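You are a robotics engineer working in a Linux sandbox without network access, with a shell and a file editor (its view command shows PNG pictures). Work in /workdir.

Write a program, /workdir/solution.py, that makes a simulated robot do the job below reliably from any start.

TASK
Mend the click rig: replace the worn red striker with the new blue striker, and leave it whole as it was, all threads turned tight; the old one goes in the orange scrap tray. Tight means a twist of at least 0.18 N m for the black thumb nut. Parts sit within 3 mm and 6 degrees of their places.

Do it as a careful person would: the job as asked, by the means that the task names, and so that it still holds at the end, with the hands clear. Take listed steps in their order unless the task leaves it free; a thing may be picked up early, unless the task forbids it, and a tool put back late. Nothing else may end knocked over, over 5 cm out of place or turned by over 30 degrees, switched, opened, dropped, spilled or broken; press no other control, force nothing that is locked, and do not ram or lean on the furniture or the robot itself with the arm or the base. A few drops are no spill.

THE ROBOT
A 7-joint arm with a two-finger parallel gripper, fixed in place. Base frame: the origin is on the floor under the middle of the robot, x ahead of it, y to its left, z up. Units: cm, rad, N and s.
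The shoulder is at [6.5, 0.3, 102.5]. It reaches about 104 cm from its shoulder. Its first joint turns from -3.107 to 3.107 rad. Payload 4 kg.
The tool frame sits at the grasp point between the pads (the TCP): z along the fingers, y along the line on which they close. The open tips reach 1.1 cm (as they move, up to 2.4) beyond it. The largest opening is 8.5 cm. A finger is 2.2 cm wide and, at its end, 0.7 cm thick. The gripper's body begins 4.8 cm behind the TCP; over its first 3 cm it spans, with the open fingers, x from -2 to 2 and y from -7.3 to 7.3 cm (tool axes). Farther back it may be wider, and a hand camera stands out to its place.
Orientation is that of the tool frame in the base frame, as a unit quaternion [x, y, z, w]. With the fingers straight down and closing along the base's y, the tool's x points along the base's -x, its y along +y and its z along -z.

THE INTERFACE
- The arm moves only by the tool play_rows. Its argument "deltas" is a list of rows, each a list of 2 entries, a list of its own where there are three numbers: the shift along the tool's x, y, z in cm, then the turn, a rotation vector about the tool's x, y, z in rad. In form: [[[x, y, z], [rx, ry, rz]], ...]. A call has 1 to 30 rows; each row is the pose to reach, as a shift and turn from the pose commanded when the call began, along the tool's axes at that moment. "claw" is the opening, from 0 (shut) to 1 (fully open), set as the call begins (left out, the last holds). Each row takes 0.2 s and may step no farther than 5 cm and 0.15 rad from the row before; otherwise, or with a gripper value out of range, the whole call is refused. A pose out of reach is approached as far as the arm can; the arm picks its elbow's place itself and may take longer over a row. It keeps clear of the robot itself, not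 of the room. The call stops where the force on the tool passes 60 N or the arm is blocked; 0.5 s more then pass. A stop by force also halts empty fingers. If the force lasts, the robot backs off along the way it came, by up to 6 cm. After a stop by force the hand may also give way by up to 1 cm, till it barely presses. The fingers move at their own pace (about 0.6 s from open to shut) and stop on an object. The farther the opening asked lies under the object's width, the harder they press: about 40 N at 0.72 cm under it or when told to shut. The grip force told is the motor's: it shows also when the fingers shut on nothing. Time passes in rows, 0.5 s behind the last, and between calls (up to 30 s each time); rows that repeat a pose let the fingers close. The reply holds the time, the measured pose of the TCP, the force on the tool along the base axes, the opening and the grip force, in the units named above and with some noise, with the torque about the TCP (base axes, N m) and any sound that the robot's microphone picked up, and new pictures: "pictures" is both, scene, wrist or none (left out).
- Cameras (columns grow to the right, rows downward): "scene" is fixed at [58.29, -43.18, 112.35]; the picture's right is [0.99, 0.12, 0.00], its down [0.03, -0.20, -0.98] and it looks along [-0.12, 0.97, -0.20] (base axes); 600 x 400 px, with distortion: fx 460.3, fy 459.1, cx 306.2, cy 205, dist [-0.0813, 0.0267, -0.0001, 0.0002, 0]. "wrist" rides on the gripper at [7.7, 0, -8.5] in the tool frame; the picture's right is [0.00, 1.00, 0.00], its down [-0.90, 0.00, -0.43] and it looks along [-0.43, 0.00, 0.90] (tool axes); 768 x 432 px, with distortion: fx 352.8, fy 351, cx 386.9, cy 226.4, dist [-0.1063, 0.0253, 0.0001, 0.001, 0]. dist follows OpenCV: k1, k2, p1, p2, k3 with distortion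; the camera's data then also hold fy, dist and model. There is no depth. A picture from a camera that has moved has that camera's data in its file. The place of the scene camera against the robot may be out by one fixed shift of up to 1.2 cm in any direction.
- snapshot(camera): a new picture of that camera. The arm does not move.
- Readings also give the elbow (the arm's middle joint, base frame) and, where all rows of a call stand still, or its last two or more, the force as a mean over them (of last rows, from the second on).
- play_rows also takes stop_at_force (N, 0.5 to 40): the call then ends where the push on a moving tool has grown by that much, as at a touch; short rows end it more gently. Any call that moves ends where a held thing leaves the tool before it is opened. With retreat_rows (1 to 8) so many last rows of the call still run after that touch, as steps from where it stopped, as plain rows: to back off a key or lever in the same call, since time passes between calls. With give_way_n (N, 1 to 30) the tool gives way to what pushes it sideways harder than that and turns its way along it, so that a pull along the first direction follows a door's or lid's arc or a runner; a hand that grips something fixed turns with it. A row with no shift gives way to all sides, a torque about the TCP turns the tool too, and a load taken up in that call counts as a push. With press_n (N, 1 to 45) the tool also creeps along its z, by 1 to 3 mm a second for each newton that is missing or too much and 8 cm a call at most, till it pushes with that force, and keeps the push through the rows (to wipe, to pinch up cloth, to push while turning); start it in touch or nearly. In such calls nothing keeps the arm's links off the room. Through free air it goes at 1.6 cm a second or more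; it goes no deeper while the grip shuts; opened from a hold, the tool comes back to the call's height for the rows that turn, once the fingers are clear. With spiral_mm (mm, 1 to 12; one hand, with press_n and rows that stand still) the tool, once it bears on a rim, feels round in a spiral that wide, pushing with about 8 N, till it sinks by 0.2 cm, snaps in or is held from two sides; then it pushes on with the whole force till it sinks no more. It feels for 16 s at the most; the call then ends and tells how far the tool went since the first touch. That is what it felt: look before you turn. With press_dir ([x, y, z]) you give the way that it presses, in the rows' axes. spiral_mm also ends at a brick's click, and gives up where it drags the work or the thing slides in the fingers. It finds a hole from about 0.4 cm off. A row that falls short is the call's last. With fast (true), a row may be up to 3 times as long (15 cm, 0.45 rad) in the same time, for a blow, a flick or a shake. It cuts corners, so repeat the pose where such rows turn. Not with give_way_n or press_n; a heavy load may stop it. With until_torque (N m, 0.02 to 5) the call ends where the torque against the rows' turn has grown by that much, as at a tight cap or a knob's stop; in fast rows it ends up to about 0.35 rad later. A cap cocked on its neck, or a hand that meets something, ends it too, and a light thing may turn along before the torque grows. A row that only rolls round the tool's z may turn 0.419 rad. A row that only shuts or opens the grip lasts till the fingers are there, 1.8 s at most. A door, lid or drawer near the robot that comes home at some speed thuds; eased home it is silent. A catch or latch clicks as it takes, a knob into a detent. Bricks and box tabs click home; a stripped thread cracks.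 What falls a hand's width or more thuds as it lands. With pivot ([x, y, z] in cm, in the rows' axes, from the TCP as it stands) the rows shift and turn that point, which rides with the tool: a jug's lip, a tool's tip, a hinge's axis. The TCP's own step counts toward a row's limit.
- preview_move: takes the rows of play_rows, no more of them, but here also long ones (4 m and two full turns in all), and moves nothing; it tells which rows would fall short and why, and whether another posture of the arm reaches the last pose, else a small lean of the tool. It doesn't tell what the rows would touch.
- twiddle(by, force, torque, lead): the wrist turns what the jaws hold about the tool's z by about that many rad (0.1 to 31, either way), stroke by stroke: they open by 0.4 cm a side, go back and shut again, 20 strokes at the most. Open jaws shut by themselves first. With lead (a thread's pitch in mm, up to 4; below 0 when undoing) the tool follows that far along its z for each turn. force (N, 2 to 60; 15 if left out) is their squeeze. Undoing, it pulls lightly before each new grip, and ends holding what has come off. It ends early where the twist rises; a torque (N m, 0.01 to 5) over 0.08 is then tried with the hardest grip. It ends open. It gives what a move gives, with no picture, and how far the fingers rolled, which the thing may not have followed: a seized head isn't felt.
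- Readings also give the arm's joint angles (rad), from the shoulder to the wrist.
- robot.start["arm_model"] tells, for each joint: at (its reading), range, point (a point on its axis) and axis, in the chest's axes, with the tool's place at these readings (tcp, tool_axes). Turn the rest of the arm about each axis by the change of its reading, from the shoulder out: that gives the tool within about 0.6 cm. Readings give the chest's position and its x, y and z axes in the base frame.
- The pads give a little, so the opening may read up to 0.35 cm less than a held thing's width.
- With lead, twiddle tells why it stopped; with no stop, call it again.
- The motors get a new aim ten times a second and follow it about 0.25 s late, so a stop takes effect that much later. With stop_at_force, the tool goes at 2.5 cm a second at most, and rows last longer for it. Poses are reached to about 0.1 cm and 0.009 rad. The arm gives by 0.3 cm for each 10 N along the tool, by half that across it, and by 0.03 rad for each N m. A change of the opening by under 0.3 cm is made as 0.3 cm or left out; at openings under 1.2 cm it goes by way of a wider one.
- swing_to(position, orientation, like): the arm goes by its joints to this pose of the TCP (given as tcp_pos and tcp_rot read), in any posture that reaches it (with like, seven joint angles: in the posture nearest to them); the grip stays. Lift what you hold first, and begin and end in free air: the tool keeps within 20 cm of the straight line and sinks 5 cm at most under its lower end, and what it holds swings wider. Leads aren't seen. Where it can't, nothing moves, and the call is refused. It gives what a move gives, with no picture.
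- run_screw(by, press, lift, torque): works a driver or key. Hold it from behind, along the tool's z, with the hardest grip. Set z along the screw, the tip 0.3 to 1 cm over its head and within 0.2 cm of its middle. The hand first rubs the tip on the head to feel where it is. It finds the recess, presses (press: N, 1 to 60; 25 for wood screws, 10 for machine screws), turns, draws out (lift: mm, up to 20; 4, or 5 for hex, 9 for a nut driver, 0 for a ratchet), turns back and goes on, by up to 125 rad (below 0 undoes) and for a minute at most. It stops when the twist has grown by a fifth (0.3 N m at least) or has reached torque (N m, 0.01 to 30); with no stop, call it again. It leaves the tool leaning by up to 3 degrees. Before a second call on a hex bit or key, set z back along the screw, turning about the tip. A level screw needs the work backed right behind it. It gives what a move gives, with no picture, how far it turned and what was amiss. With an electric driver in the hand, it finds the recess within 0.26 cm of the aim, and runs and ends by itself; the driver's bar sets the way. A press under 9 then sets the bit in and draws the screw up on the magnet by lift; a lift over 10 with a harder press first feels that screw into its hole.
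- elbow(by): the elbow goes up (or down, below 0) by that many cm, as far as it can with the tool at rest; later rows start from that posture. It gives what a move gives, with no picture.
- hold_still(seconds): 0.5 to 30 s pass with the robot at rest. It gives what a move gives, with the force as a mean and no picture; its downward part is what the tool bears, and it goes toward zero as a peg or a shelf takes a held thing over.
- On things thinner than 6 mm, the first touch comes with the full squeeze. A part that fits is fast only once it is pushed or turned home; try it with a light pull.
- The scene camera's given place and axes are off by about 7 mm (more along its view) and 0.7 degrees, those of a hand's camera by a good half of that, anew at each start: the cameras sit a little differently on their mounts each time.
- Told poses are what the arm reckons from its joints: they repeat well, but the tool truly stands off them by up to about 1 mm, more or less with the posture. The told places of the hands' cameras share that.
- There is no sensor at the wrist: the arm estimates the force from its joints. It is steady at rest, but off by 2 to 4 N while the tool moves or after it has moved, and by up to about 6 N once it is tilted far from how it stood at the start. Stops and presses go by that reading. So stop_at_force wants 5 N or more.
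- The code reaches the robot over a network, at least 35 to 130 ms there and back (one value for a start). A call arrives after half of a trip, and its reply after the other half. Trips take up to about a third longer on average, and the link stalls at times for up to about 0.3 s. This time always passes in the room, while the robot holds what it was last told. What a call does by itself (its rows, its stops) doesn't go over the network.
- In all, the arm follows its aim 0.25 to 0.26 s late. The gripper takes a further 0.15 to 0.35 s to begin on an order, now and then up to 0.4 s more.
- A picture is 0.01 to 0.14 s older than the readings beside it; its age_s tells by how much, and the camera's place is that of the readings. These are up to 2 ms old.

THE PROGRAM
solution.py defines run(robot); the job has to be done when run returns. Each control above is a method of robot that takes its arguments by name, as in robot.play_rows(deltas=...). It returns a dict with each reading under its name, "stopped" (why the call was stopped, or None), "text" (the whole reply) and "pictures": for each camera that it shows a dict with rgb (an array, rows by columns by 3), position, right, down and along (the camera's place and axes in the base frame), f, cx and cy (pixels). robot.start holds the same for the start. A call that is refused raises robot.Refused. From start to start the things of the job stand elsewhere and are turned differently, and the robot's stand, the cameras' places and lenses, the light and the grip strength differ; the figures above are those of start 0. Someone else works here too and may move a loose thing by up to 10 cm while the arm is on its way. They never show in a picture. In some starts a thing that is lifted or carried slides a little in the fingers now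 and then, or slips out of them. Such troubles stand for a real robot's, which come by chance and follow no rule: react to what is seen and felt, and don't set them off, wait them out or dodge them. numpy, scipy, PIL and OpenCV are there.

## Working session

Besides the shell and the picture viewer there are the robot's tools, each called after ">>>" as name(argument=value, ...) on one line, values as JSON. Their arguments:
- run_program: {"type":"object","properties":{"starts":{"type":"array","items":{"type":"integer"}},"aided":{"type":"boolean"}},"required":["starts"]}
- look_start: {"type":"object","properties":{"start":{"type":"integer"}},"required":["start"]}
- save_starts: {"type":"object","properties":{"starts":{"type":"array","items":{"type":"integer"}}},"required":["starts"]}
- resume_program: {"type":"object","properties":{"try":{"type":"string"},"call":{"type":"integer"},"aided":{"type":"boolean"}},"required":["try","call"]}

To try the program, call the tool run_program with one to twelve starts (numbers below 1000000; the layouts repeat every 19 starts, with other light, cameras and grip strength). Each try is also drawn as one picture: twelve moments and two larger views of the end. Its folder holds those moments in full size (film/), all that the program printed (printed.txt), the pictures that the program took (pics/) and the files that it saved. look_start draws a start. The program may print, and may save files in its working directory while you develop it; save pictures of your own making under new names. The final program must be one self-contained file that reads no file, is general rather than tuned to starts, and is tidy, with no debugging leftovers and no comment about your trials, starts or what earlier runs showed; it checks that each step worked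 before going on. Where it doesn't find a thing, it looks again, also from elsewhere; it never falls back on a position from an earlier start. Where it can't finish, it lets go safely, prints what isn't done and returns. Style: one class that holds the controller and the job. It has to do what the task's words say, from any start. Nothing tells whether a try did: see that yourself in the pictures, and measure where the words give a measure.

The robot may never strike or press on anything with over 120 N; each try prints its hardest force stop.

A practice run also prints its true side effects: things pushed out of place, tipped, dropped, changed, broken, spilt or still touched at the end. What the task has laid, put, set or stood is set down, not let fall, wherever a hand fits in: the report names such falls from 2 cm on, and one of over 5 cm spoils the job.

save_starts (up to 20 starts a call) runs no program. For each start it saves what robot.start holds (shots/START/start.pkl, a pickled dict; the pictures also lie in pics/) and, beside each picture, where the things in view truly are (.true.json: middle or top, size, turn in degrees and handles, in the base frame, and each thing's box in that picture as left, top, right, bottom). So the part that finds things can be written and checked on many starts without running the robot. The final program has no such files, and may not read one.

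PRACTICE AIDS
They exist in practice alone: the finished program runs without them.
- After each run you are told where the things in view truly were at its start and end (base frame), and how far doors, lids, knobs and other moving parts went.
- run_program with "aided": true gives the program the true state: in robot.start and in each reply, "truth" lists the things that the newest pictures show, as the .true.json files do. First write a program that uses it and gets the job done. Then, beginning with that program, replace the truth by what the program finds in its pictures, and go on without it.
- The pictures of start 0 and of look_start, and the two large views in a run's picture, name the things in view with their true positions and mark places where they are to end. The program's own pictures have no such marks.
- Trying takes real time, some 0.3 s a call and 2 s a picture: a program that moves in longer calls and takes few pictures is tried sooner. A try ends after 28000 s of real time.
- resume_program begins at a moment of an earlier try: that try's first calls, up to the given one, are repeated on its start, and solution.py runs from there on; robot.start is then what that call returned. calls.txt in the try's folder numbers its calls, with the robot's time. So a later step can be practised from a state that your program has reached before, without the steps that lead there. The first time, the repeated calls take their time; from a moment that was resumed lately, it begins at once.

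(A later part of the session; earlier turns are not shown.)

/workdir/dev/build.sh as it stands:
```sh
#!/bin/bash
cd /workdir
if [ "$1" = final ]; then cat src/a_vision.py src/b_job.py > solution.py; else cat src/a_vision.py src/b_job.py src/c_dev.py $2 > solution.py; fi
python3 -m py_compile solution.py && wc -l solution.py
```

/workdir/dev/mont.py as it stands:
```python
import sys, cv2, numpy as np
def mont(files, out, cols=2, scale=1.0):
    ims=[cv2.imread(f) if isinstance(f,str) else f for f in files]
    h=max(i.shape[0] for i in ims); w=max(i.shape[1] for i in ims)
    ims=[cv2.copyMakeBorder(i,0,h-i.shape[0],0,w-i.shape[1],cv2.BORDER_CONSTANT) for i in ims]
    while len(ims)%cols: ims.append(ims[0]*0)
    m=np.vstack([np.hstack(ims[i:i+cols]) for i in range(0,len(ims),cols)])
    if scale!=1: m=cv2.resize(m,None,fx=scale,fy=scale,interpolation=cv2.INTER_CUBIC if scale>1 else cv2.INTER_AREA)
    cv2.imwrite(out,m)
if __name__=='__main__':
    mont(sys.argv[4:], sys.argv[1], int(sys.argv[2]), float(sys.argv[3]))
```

View /workdir/v/m1.png

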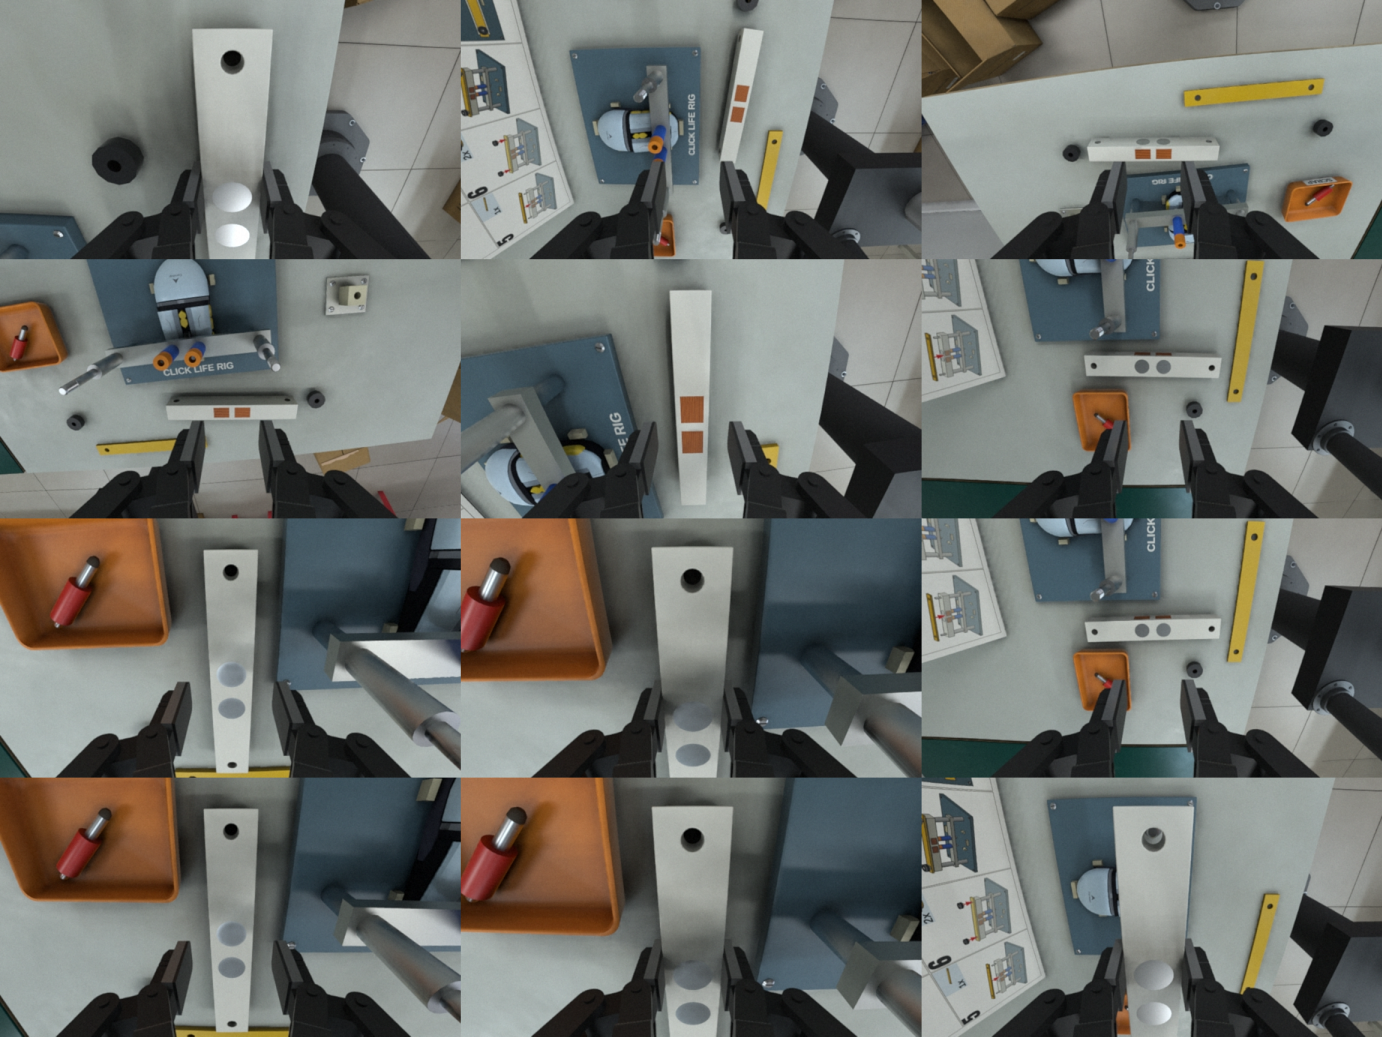

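View /workdir/v/m2.png

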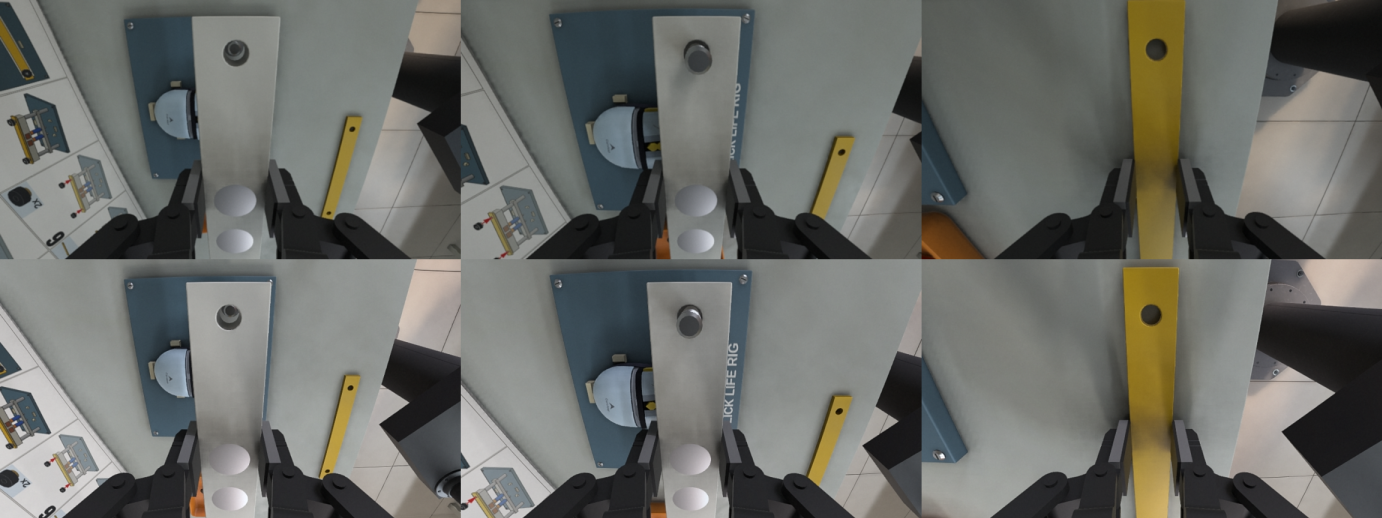

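```bash
cd /workdir; A=runs/049_start2024/pics; B=runs/049_start2026/pics; ls $B/*.png | tail -26 | xargs -n1 basename | tr '\n' ' '; python3 dev/mont.py v/m2.png 2 0.8 $A/{253,256}_wrist.png $(ls $B/*.png | tail -24 | head -1) $(ls $B/*.png | tail -23 | head -1); cat src/c_dev.py; dev/build.sh dev
```

```text
240_wrist.png 249_wrist.png 252_wrist.png 255_wrist.png 260_wrist.png 264_wrist.png 268_wrist.png 274_wrist.png 278_wrist.png 281_wrist.png 286_wrist.png 290_wrist.png 294_wrist.png 300_wrist.png 304_wrist.png 307_wrist.png 311_wrist.png 315_wrist.png 325_wrist.png 328_wrist.png 337_wrist.png 341_wrist.png 345_wrist.png 354_wrist.png 357_wrist.png 365_wrist.png 

import pickle, time, traceback
np.set_printoptions(precision=2, suppress=True, linewidth=200)
TRACE = open('trace.txt', 'w')
def T(*a): print(*a, file=TRACE, flush=True)
class Spy:
    def __init__(s, robot):
        s._r = robot; s.start = robot.start; s.Refused = robot.Refused; s.log = [('start', {}, robot.start)]; s.m = None; s.states = []; s.truth = robot.start.get('truth', [])
    def __getattr__(s, name):
        def call(**kw):
            try: r = getattr(s._r, name)(**kw)
            except s.Refused as e:
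                T(f'!!! refused {name}: {str(e)[:150]}'); raise
            if name == 'preview_move':
                s.log.append((name, kw, {**s.log[-1][2], **r})); T(f'[{len(s.log) - 1}] preview {len(kw["deltas"])} {r["text"][:170]}'); return r
            s.log.append((name, kw, r)); n = len(s.log) - 1; m = s.m
            if name == 'snapshot':
                s.truth = r.get('truth', []); T(f'[{n}] snap {kw["camera"]}'); return r
            if m.rig is not None:
                tool = inv(m.rig) @ frame(r['tcp_pos'], Rotation.from_quat(r['tcp_rot']).as_rotvec())
                opts = ' '.join(f'{k}={v:.2f}' for k, v in kw.items() if isinstance(v, (int, float)))
                more = [l for l in r['text'].split('\n') if l.split(':')[0] not in ('time', 'tcp_pos', 'tcp_rot', 'force', 'mean force', 'torque', 'width', 'finger_force', 'elbow', 'chest position', 'chest axes', 'joint angles', 'strokes', "joints allow a turn about the tool's z of")]
                more = ' | '.join(more).replace(": the force on the tool changed by as much as was asked; the commanded pose now lies on the row's line, as far along as the tool got", ' TOUCH')
                T(f"[{n}] {name[:5]} t={r['time']} {tool[:3, 3]} y{np.degrees(heading(tool)):.1f} w={r['width']} Fz={r['force'][2]} {opts} {more[:260]}")
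            return r
        return call
def truth_near(spy, pose, part):
    mid = carry(pose, (0, 0, {'black': 0.78}.get(part.colour, part.bounds[1][2] / 2)))
    c = [(np.linalg.norm(np.array(t['centre']) - mid), k) for k, t in enumerate(spy.truth) if 'centre' in t and part.name.split()[-1] in t['name']]
    if not c: return ''
    t = spy.truth[min(c)[1]]
    return f"err {spy.m.rig[:3, :3].T @ (mid - t['centre'])} tilt {t.get('tilt')}"
_fit = fit
def fit(views, *a, **k):
    f = _fit(views, *a, **k); T(f'      fit m{f.match:.2f} n{f.count}'); return f
def instrument(spy, m):
    def wrap_(name, after=None):
        f = getattr(m, name)
        def g(*a):
            if after is None: T(f'--- {name} {getattr(a[0], "name", "") if a else ""}')
            try: r = f(*a)
            except InterruptedError as e:
                if after is None: T(f'!!! {name}: {e}')
                raise
            if after: after(r, *a)
            return r
        setattr(m, name, g)
    for n in ('find', 'pick', 'park', 'seat', 'confirm', 'regroup', 'release'): wrap_(n)
    loc = lambda P: f'{(inv(m.rig) @ P)[:3, 3]} y{np.degrees(heading(inv(m.rig) @ P)):.1f}'
    wrap_('sight', lambda r, v, p, *a: T(f'    sight {p.name}', None if r is None else resting(p, r)[0].kind + ' ' + loc(resting(p, r)[1]) + f' up{r[2, 2]:.3f} ' + truth_near(spy, r, p)))
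    wrap_('on_seat', lambda r, v, p, *a: T(f'    on_seat {p.name}', None if r is None else loc(r) + ' ' + truth_near(spy, r, p)))
    def sg(r):
        d = lambda G: f'{G[:3, 3]} p{np.degrees(np.arctan2(-G[0, 2], -G[2, 2])):.1f}'
        T('    grip', r, d(m.grip), truth_near(spy, m.tool @ m.grip, m.held))
    wrap_('see_grip', sg)
    at_ = m.attempt
    def attempt(step, *a):
        k = len(spy.states); T(f'=== step {k} {step.__name__} {a[0].name if a else ""} call {len(spy.log) - 1}')
        spy.states.append((len(spy.log) - 1, pickle.dumps({k: v for k, v in vars(m).items() if k != 'robot' and not callable(v)})))
        return at_(step, *a)
    m.attempt = attempt
    def sv(r):
        T('RIG', np.round(m.rig[:3, 3], 3).tolist(), np.degrees(heading(m.rig)).round(3), 'mount', m.mount[:3, 3], rotvec(m.mount) * 1000)
        spy.cal = (m.rig, m.mount)
    wrap_('survey', sv)
AFTER = lambda m: None
_Mender, _run = RigMender, run
def run(robot):
    global RigMender
    spy = Spy(robot); spy.cal = None
    def make(r):
        spy.m = _Mender(r); instrument(spy, spy.m); return spy.m
    RigMender = make
    try: _run(spy); AFTER(spy.m)
    except Exception:
        T(traceback.format_exc()); raise
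    finally:
        pickle.dump((spy.log, spy.cal), open('log.pkl', 'wb')); pickle.dump(spy.states, open('states.pkl', 'wb'))
1635 solution.py
```

View /workdir/v/m2.png

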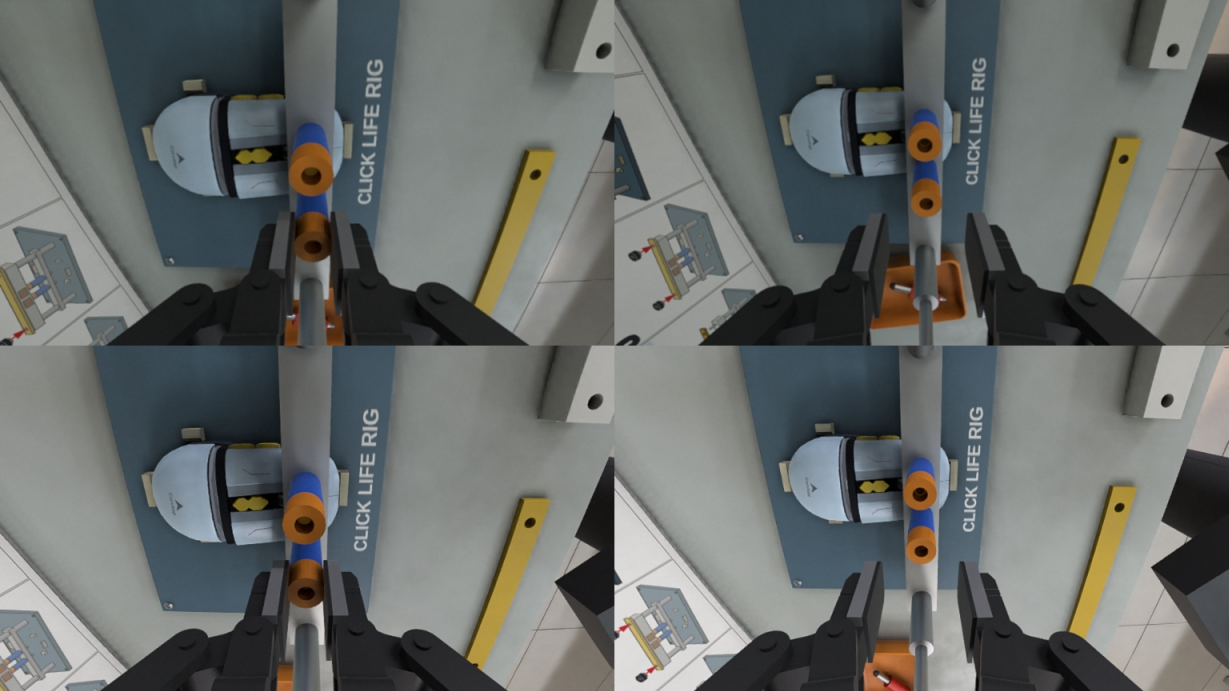

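>>> run_program(starts=[2032], aided=true)

```text
start 2032: the program ran to its end; ended at 1330 s after 342 calls; force stops 0; side effects: none; picture: runs/050_start2032/film.png
truly, at the start (base frame, cm): new blue striker middle [48.5, 63.0, 79.0], turned 0.0 degrees; blue striker middle [28.1, 59.0, 82.4], turned 0.0 degrees; orange buffer middle [24.9, 59.0, 85.5], turned 0.0 degrees; white coil block middle [26.5, 59.0, 87.7], turned 0.0 degrees; yellow clamp bar middle [26.5, 59.0, 89.3], turned 0.0 degrees; black thumb nut middle [17.7, 59.0, 90.4], turned 0.0 degrees; black thumb nut middle [35.3, 59.0, 90.4], turned 0.0 degrees; worn red striker middle [24.9, 59.0, 82.4], turned 0.0 degrees; orange scrap tray top [0.5, 63.0, 75.4], turned 0.0 degrees
truly, at the end (base frame, cm): new blue striker middle [24.9, 59.0, 82.4], turned 15.0 degrees; blue striker middle [28.1, 59.0, 82.4], turned 0.0 degrees; white coil block middle [26.6, 59.0, 87.7], turned 0.0 degrees; yellow clamp bar middle [26.6, 59.0, 89.3], turned 0.0 degrees; black thumb nut middle [17.7, 59.0, 90.4], turned 64.0 degrees; black thumb nut middle [35.3, 59.0, 90.4], turned 13.0 degrees; worn red striker middle [-0.4, 62.4, 76.2], turned 136.0 degrees; orange scrap tray top [0.5, 63.0, 75.4], turned 0.0 degrees; left mouse button middle [28.3, 60.7, 78.9], turned to -0.0 degrees (shut 0.0, open 1.0); right mouse button middle [24.7, 60.7, 78.9], turned to -0.0 degrees (shut 0.0, open 1.0); finished mouse middle [26.5, 63.3, 78.1], turned 0.0 degrees; white palm cover middle [26.5, 67.2, 78.6], turned 0.0 degrees; orange scrap tray middle [0.5, 63.0, 76.2], turned 0.0 degrees; leaflet middle [29.9, 88.9, 88.3], turned -1.0 degrees
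truly, parts that move: right mouse button turns from 0 (shut) to 1 (open) degrees: -0 at the start, -0 to -0 on the way, -0 at the end; left mouse button turns from 0 (shut) to 1 (open) degrees: -0 at the start, -0 to -0 on the way, -0 at the end; yellow speed button slides from 0 (shut) to 1 (open) mm: -0 at the start, -0 to -0 on the way, -0 at the end; yellow thumb button slides from 0 (shut) to 1 (open) mm: -0 at the start, -0 to -0 on the way, -0 at the end; scroll wheel turns from 0 (shut) to 360 (open) degrees: -0 at the start, -0 to -0 on the way, -0 at the end
the rig is mended and the worn striker lies in the tray
```

```bash
cd /workdir; dev/build.sh final; cmp solution.py dev/final_049.py && echo same; grep -n "=== step\|grip \|!!!" runs/050_start2032/trace.txt | cut -c1-200; awk '/=== step 4/,/=== step 5/' runs/050_start2032/trace.txt | grep -v "fit m" | cut -c1-200
```

```text
1556 solution.py
same
1:=== step 0 g  call 0
66:=== step 1 take_off left thumb nut call 37
97:    grip True [ 0.1  -0.03  2.7 ] p0.0 err [-0.01 -0.15  0.11] tilt 0
103:=== step 2 take_off right thumb nut call 60
135:    grip True [0.02 0.03 3.05] p1.1 err [-0.   -0.03 -0.1 ] tilt 0
141:=== step 3 take_off clamp bar call 84
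170:    grip True [-1.97 -0.01  2.54] p0.1 err [ 0.04 -0.05 -0.03] tilt 0
176:=== step 4 take_off coil block call 105
205:    grip True [-2.04  0.04  3.03] p0.1 err [ 0.04 -0.11  0.04] tilt 0
211:=== step 5 tell_strikers  call 126
216:=== step 6 take_off buffer call 130
247:    grip True [0.01 0.01 2.64] p-0.0 err [ 0.09 -0.01 -0.06] tilt 1
253:=== step 7 scrap worn striker call 153
284:    grip True [0.04 0.02 6.02] p0.1 err [ 0.03 -0.06  0.07] tilt 0
304:=== step 8 put_on new striker call 184
330:    grip True [-1.12 -0.    6.12] p-14.3 err [0.13 0.05 0.08] tilt 0
337:    grip True [-1.13 -0.01  6.12] p-14.3 err [ 0.08 -0.03  0.02] tilt 0
345:=== step 9 put_on buffer call 207
372:    grip True [-0.06  0.04  2.68] p0.1 err [ 0.04 -0.09 -0.1 ] tilt 0
378:    grip True [-0.05  0.05  2.68] p0.1 err [-0.03 -0.09 -0.05] tilt 1
386:=== step 10 put_on coil block call 230
407:    grip True [-2.    0.    3.01] p0.1 err [-0.05 -0.03 -0.  ] tilt 0
417:    grip True [-1.98  0.04  3.01] p0.1 err [ 0.02 -0.04 -0.03] tilt 0
424:    grip True [-2.1   0.05  2.79] p-3.0 err [ 0.03 -0.08  0.13] tilt 2
431:    grip True [-2.04  0.03  2.89] p-2.0 err [-0.01 -0.01  0.07] tilt 1
438:    grip True [-2.02  0.04  2.89] p-2.0 err [ 0.05 -0.09  0.04] tilt 0
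446:=== step 11 put_on clamp bar call 263
467:    grip True [-1.99  0.01  2.51] p0.1 err [-0.04  0.01 -0.01] tilt 0
477:    grip True [-2.01  0.02  2.76] p2.7 err [-0.02 -0.   -0.06] tilt 2
484:    grip True [-1.99  0.02  2.76] p2.7 err [ 0.   -0.04  0.05] tilt 0
492:=== step 12 screw_on left thumb nut call 288
519:    grip True [-0.04  0.01  2.73] p-0.0 err [ 0.02 -0.02 -0.06] tilt 0
525:    grip True [0.02 0.03 2.73] p-0.0 err [ 0.13 -0.04  0.04] tilt 0
535:=== step 13 screw_on right thumb nut call 314
562:    grip True [-0.    0.03  2.72] p0.0 err [ 0.06 -0.05 -0.05] tilt 0
568:    grip True [0.03 0.02 2.72] p0.0 err [ 0.11 -0.05  0.03] tilt 0
=== step 4 take_off coil block call 105
--- find coil block
[106] play_ t=580.4 [ -9.99 -18.55  22.79] y-0.2 w=4.02 Fz=-2.2  
[107] swing t=583.6 [ 2.    0.02 23.99] y-0.2 w=4.02 Fz=-0.4  
[108] hold_ t=584.7 [ 1.97  0.01 24.04] y-0.2 w=4.02 Fz=-0.4 seconds=0.50 
[109] snap wrist
    on_seat coil block [ 0.   0.  11.4] y-0.0 err [ 0.07 -0.03 -0.02] tilt 0
    sight coil block standing [ 0.   0.  11.4] y-0.0 up1.000 err [ 0.07 -0.03 -0.02] tilt 0
--- pick coil block
[110] play_ t=586.1 [ 1.98  0.01 24.04] y-0.2 w=4.99 Fz=-0.2 claw=0.59 
[111] swing t=587.1 [ 1.98 -0.03 22.69] y-0.2 w=4.99 Fz=1.1  
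[112] play_ t=588.3 [ 1.99 -0.05 18.96] y-0.2 w=4.99 Fz=-0.5  
[113] snap wrist
    on_seat coil block [ 0.   0.  11.4] y-0.0 err [ 0.07 -0.03 -0.02] tilt 0
    sight coil block standing [ 0.   0.  11.4] y-0.0 up1.000 err [ 0.07 -0.03 -0.02] tilt 0
[114] play_ t=589.4 [ 2.   -0.02 18.16] y-0.2 w=4.99 Fz=-0.3  
[115] play_ t=592.4 [ 2.04 -0.02 14.43] y-0.2 w=4.99 Fz=0.2 stop_at_force=10.00 
[116] play_ t=594.3 [ 2.05 -0.02 14.44] y-0.2 w=3.2 Fz=0.4 claw=0.00 
[117] play_ t=598.9 [ 2.05  0.02 20.21] y-0.2 w=3.2 Fz=-3.7 stop_at_force=20.00 
--- park coil block
[118] preview 18 every row is in reach
[119] preview 18 every row is in reach
[120] preview 18 every row is in reach
[121] play_ t=603.6 [ 17.03 -18.53   6.49] y-0.2 w=3.2 Fz=-3.3  
[122] snap wrist
    grip True [-2.04  0.04  3.03] p0.1 err [ 0.04 -0.11  0.04] tilt 0
[123] play_ t=605.6 [ 17.06 -18.49   4.49] y-0.2 w=3.2 Fz=-3.2 stop_at_force=10.00 
[124] play_ t=608.3 [ 17.1  -18.44   3.04] y-0.2 w=3.2 Fz=-2.4 stop_at_force=6.00 stopped in row 11 TOUCH
--- release 
[125] play_ t=609.5 [ 17.03 -18.48   3.08] y-0.2 w=5.03 Fz=-0.5 claw=0.59 
[126] play_ t=611.6 [ 17.07 -18.47   7.55] y-0.2 w=5.03 Fz=-0.9  
=== step 5 tell_strikers  call 126
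```

```bash
cd /workdir; sed -n 95,175p runs/049_start2032/calls.txt | awk '{printf "%s:%s %s | ", $1,$2,substr($4,1,5)}'; echo; echo; sed -n 95,175p runs/050_start2032/calls.txt | awk '{printf "%s:%s %s | ", $1,$2,substr($4,1,5)}'; echo; cat runs/049_start2032/printed.txt
```

```text
95:563.6 play_ | 96:566.4 play_ | 97:566.6 previ | 98:566.7 previ | 99:566.9 previ | 100:570.9 play_ | 101:571.0 snaps | 102:573.0 play_ | 103:575.7 play_ | 104:576.9 play_ | 105:578.9 play_ | 106:580.7 play_ | 107:584.0 swing | 108:585.1 hold_ | 109:585.3 snaps | 110:586.5 play_ | 111:587.4 swing | 112:588.6 play_ | 113:588.7 snaps | 114:589.8 play_ | 115:592.8 play_ | 116:594.8 play_ | 117:598.1 play_ | 118:599.5 play_ | 119:601.3 play_ | 120:602.1 play_ | 121:603.1 swing | 122:604.2 hold_ | 123:604.3 snaps | 124:605.8 play_ | 125:606.7 swing | 126:607.9 play_ | 127:608.0 snaps | 128:609.1 play_ | 129:612.1 play_ | 130:613.5 play_ | 131:615.6 play_ | 132:617.0 play_ | 133:618.6 play_ | 134:619.6 play_ | 135:620.6 swing | 136:621.7 hold_ | 137:621.8 snaps | 138:623.2 play_ | 139:624.1 swing | 140:625.3 play_ | 141:625.4 snaps | 142:626.5 play_ | 143:629.5 play_ | 144:631.4 play_ | 145:636.0 play_ | 146:636.2 previ | 147:636.4 previ | 148:636.5 previ | 149:640.8 play_ | 150:640.9 snaps | 151:642.8 play_ | 152:645.5 play_ | 153:646.7 play_ | 154:648.8 play_ | 155:650.6 play_ | 156:652.3 swing | 157:653.4 hold_ | 158:653.5 snaps | 159:655.5 swing | 160:656.6 hold_ | 161:656.7 snaps | 162:657.9 play_ | 163:658.9 swing | 164:660.5 play_ | 165:660.6 snaps | 166:661.7 play_ | 167:664.1 play_ | 168:665.3 play_ | 169:667.3 play_ | 170:667.5 previ | 171:667.7 previ | 172:667.8 previ | 173:668.6 play_ | 174:672.0 play_ | 175:673.0 play_ | 

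95:563.2 play_ | 96:566.0 play_ | 97:566.2 previ | 98:566.3 previ | 99:566.5 previ | 100:570.5 play_ | 101:570.6 snaps | 102:572.5 play_ | 103:575.3 play_ | 104:576.5 play_ | 105:578.6 play_ | 106:580.4 play_ | 107:583.6 swing | 108:584.7 hold_ | 109:584.8 snaps | 110:586.1 play_ | 111:587.1 swing | 112:588.3 play_ | 113:588.4 snaps | 114:589.4 play_ | 115:592.4 play_ | 116:594.3 play_ | 117:598.9 play_ | 118:599.1 previ | 119:599.2 previ | 120:599.4 previ | 121:603.6 play_ | 122:603.7 snaps | 123:605.6 play_ | 124:608.3 play_ | 125:609.5 play_ | 126:611.6 play_ | 127:613.4 play_ | 128:615.2 swing | 129:616.4 hold_ | 130:616.5 snaps | 131:618.5 swing | 132:619.6 hold_ | 133:619.7 snaps | 134:621.0 play_ | 135:622.0 swing | 136:623.6 play_ | 137:623.8 snaps | 138:624.8 play_ | 139:627.2 play_ | 140:628.6 play_ | 141:630.6 play_ | 142:630.9 previ | 143:631.0 previ | 144:631.1 previ | 145:631.9 play_ | 146:635.4 play_ | 147:636.4 play_ | 148:636.5 snaps | 149:636.6 snaps | 150:638.5 play_ | 151:641.2 play_ | 152:642.4 play_ | 153:644.2 play_ | 154:646.0 play_ | 155:648.8 swing | 156:649.9 hold_ | 157:650.0 snaps | 158:650.2 snaps | 159:652.2 swing | 160:653.4 hold_ | 161:653.5 snaps | 162:654.4 play_ | 163:655.4 swing | 164:657.0 play_ | 165:657.1 snaps | 166:658.2 play_ | 167:661.4 play_ | 168:662.8 play_ | 169:665.6 play_ | 170:665.8 snaps | 171:666.3 previ | 172:667.5 play_ | 173:673.9 play_ | 174:674.9 play_ | 175:675.0 snaps | 
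trying again: the coil block slipped out of the fingers
trying again: the coil block slipped out of the fingers
trying again: the coil block slipped out of the fingers
trying again: the coil block slipped out of the fingers
the rig is mended and the worn striker lies in the tray
```

```bash
cd /workdir; for s in 2023 2028 2020 2017; do echo "== $s"; ls runs/049_start$s/pics/*_wrist.png | xargs -n1 basename | sed 's/_wrist.png//' | tr '\n' ' '; echo; done; echo; sed -n 255,300p runs/049_start2023/calls.txt | awk '{printf "%s:%s %s | ", $1,$2,substr($4,1,5)}'; echo; cat dev/x5.py
```

```text
== 2023
000 004 007 011 015 019 022 026 039 043 047 051 066 067 076 080 095 096 105 109 118 127 131 140 149 152 156 167 168 177 178 181 185 190 195 204 205 208 212 221 226 229 233 237 246 249 252 257 261 265 271 275 279 283 287 297 301 306 311 317 321 324 328 332 342 345 354 358 362 371 374 382 
== 2028
000 004 007 011 015 019 022 026 039 043 046 051 066 067 076 080 095 096 105 109 118 127 131 142 151 154 158 169 170 179 180 183 187 192 197 206 207 210 214 223 227 231 235 239 248 251 254 259 263 269 273 277 281 287 292 295 299 303 307 313 318 321 324 328 332 341 344 353 357 361 370 373 381 
== 2020
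000 004 007 011 015 019 022 026 039 043 047 051 066 067 076 081 095 096 105 109 118 127 131 140 149 152 156 167 168 177 178 181 185 190 195 204 205 208 212 225 230 247 252 270 274 283 287 290 294 299 308 311 314 318 322 326 333 337 340 344 348 352 358 363 366 370 374 383 386 395 399 403 412 415 423 
== 2017
000 004 007 011 015 019 022 026 039 043 046 051 066 067 076 080 095 096 105 109 118 127 131 140 149 152 156 167 168 177 178 181 185 190 195 204 205 208 212 221 226 229 233 237 246 249 252 257 261 265 271 275 278 283 287 291 297 301 304 308 313 322 325 334 338 342 356 360 365 374 377 385 

255:802.3 hold_ | 256:802.4 snaps | 257:803.8 play_ | 258:804.7 swing | 259:807.1 play_ | 260:807.3 snaps | 261:808.6 play_ | 262:811.6 play_ | 263:812.8 play_ | 264:814.7 play_ | 265:815.5 play_ | 266:817.3 play_ | 267:819.4 play_ | 268:820.4 swing | 269:821.5 hold_ | 270:821.6 snaps | 271:823.0 play_ | 272:824.2 swing | 273:826.6 play_ | 274:826.7 snaps | 275:828.1 play_ | 276:830.1 play_ | 277:831.0 swing | 278:833.5 play_ | 279:833.6 snaps | 280:835.0 play_ | 281:838.0 play_ | 282:839.4 play_ | 283:839.5 snaps | 284:841.1 play_ | 285:841.3 previ | 286:841.4 previ | 287:842.4 play_ | 288:846.0 play_ | 289:846.1 snaps | 290:848.3 play_ | 291:854.9 play_ | 292:856.8 play_ | 293:856.9 snaps | 294:858.2 play_ | 295:860.2 play_ | 296:860.4 snaps | 297:861.3 play_ | 298:863.5 swing | 299:864.7 hold_ | 300:864.8 snaps | 

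_instrument = instrument
def instrument(spy, m):
    _instrument(spy, m)
    rng = np.random.default_rng(int(spy.start['pictures']['scene']['rgb'].astype(np.int64).sum()))
    steps = rng.choice([1, 2, 3, 4, 6, 7, 8, 9, 10, 11, 12, 13], 3, replace=False, p=np.array([2, 2, 2, 3, 2, 2, 3, 2, 3, 2, 1, 1]) / 25)
    left = {int(k): rng.uniform(3, 32) for k in steps}; T('DROPS', left)
    plain = spy.play_rows
    def play_rows(**kw):
        step = len(spy.states) - 1
        if m.held is None or step not in left or 'claw' in kw or 'stop_at_force' in kw and left[step] > 3:
            return plain(**kw)
        rows = kw['deltas']; run = np.cumsum(np.linalg.norm(np.diff([[0, 0, 0]] + [r[0] for r in rows], axis=0), axis=1))
        if run[-1] <= left[step]:
            left[step] -= run[-1]; return plain(**kw)
        k = int(np.searchsorted(run, left.pop(step))); r = plain(**{**kw, 'deltas': rows[:k + 1]})
        if r.get('stopped'): return r
        T('>>> DROP', m.held.name, (inv(m.rig) @ frame(r['tcp_pos'], Rotation.from_quat(r['tcp_rot']).as_rotvec()) @ m.grip)[:3, 3])
        inv0 = inv(frame(*rows[k])); more = [inv0 @ frame(*row) for row in rows[k:k + 4]]
        plain(deltas=[[P[:3, 3].tolist(), rotvec(P).tolist()] for P in more], claw=(m.width + 0.6) / 8.5)
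        r = plain(deltas=[[[0, 0, 0], [0, 0, 0]]], claw=0.0 if not m.held.long else (m.width - 0.7) / 8.5)
        return {**r, 'stopped': 'the held thing left the tool; the pose is the measured one'}
    spy.play_rows = play_rows
```

```bash
cd /workdir; A=runs/049_start2023/pics; B=runs/049_start2028/pics; C=runs/049_start2020/pics; D=runs/049_start2017/pics; python3 dev/mont.py v/m1.png 4 0.45 $A/{283,287,297,301}_wrist.png $B/{263,269,273,277}_wrist.png $C/{212,225,230,247}_wrist.png $D/{338,342,356,360}_wrist.png
```

```text
(no output)
```

View /workdir/v/m1.png

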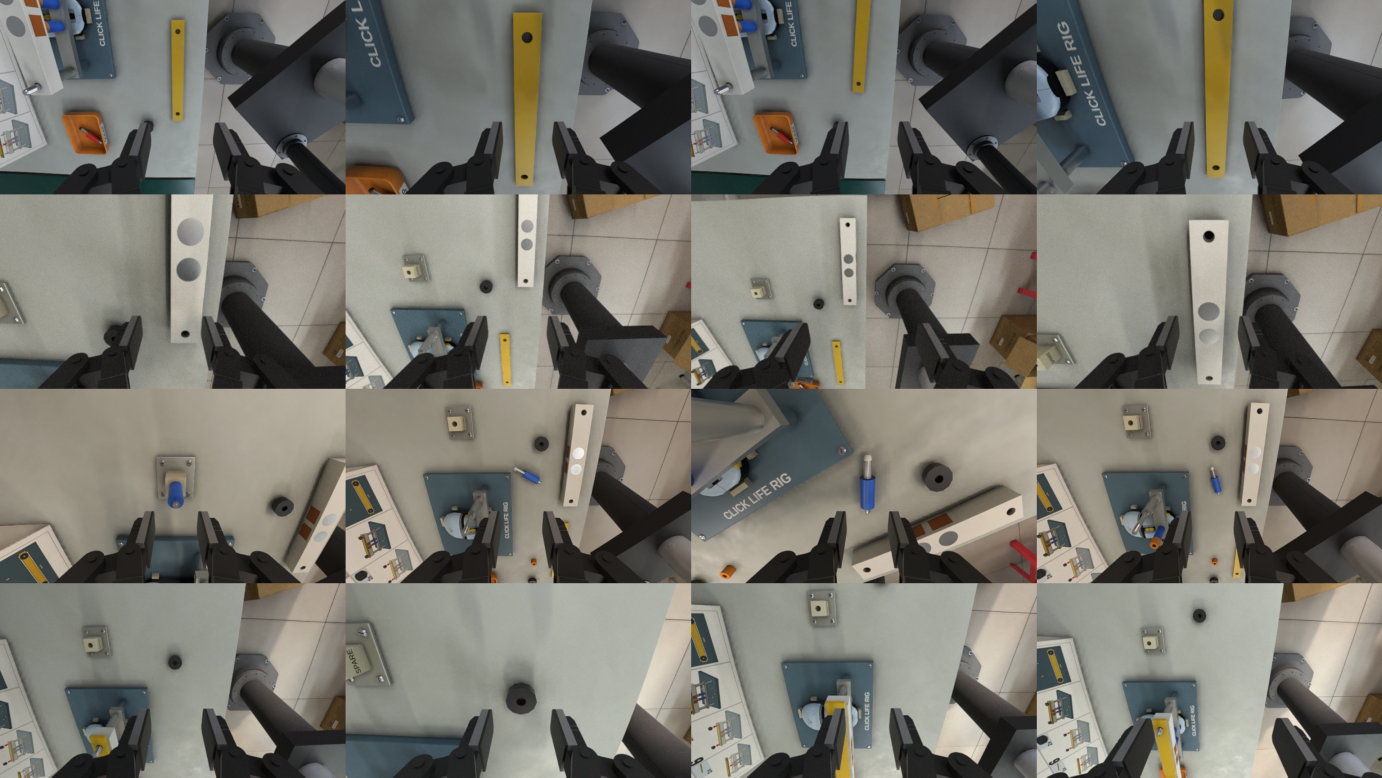

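```bash
cd /workdir; dev/build.sh dev dev/x5.py
```

```text
1658 solution.py
```

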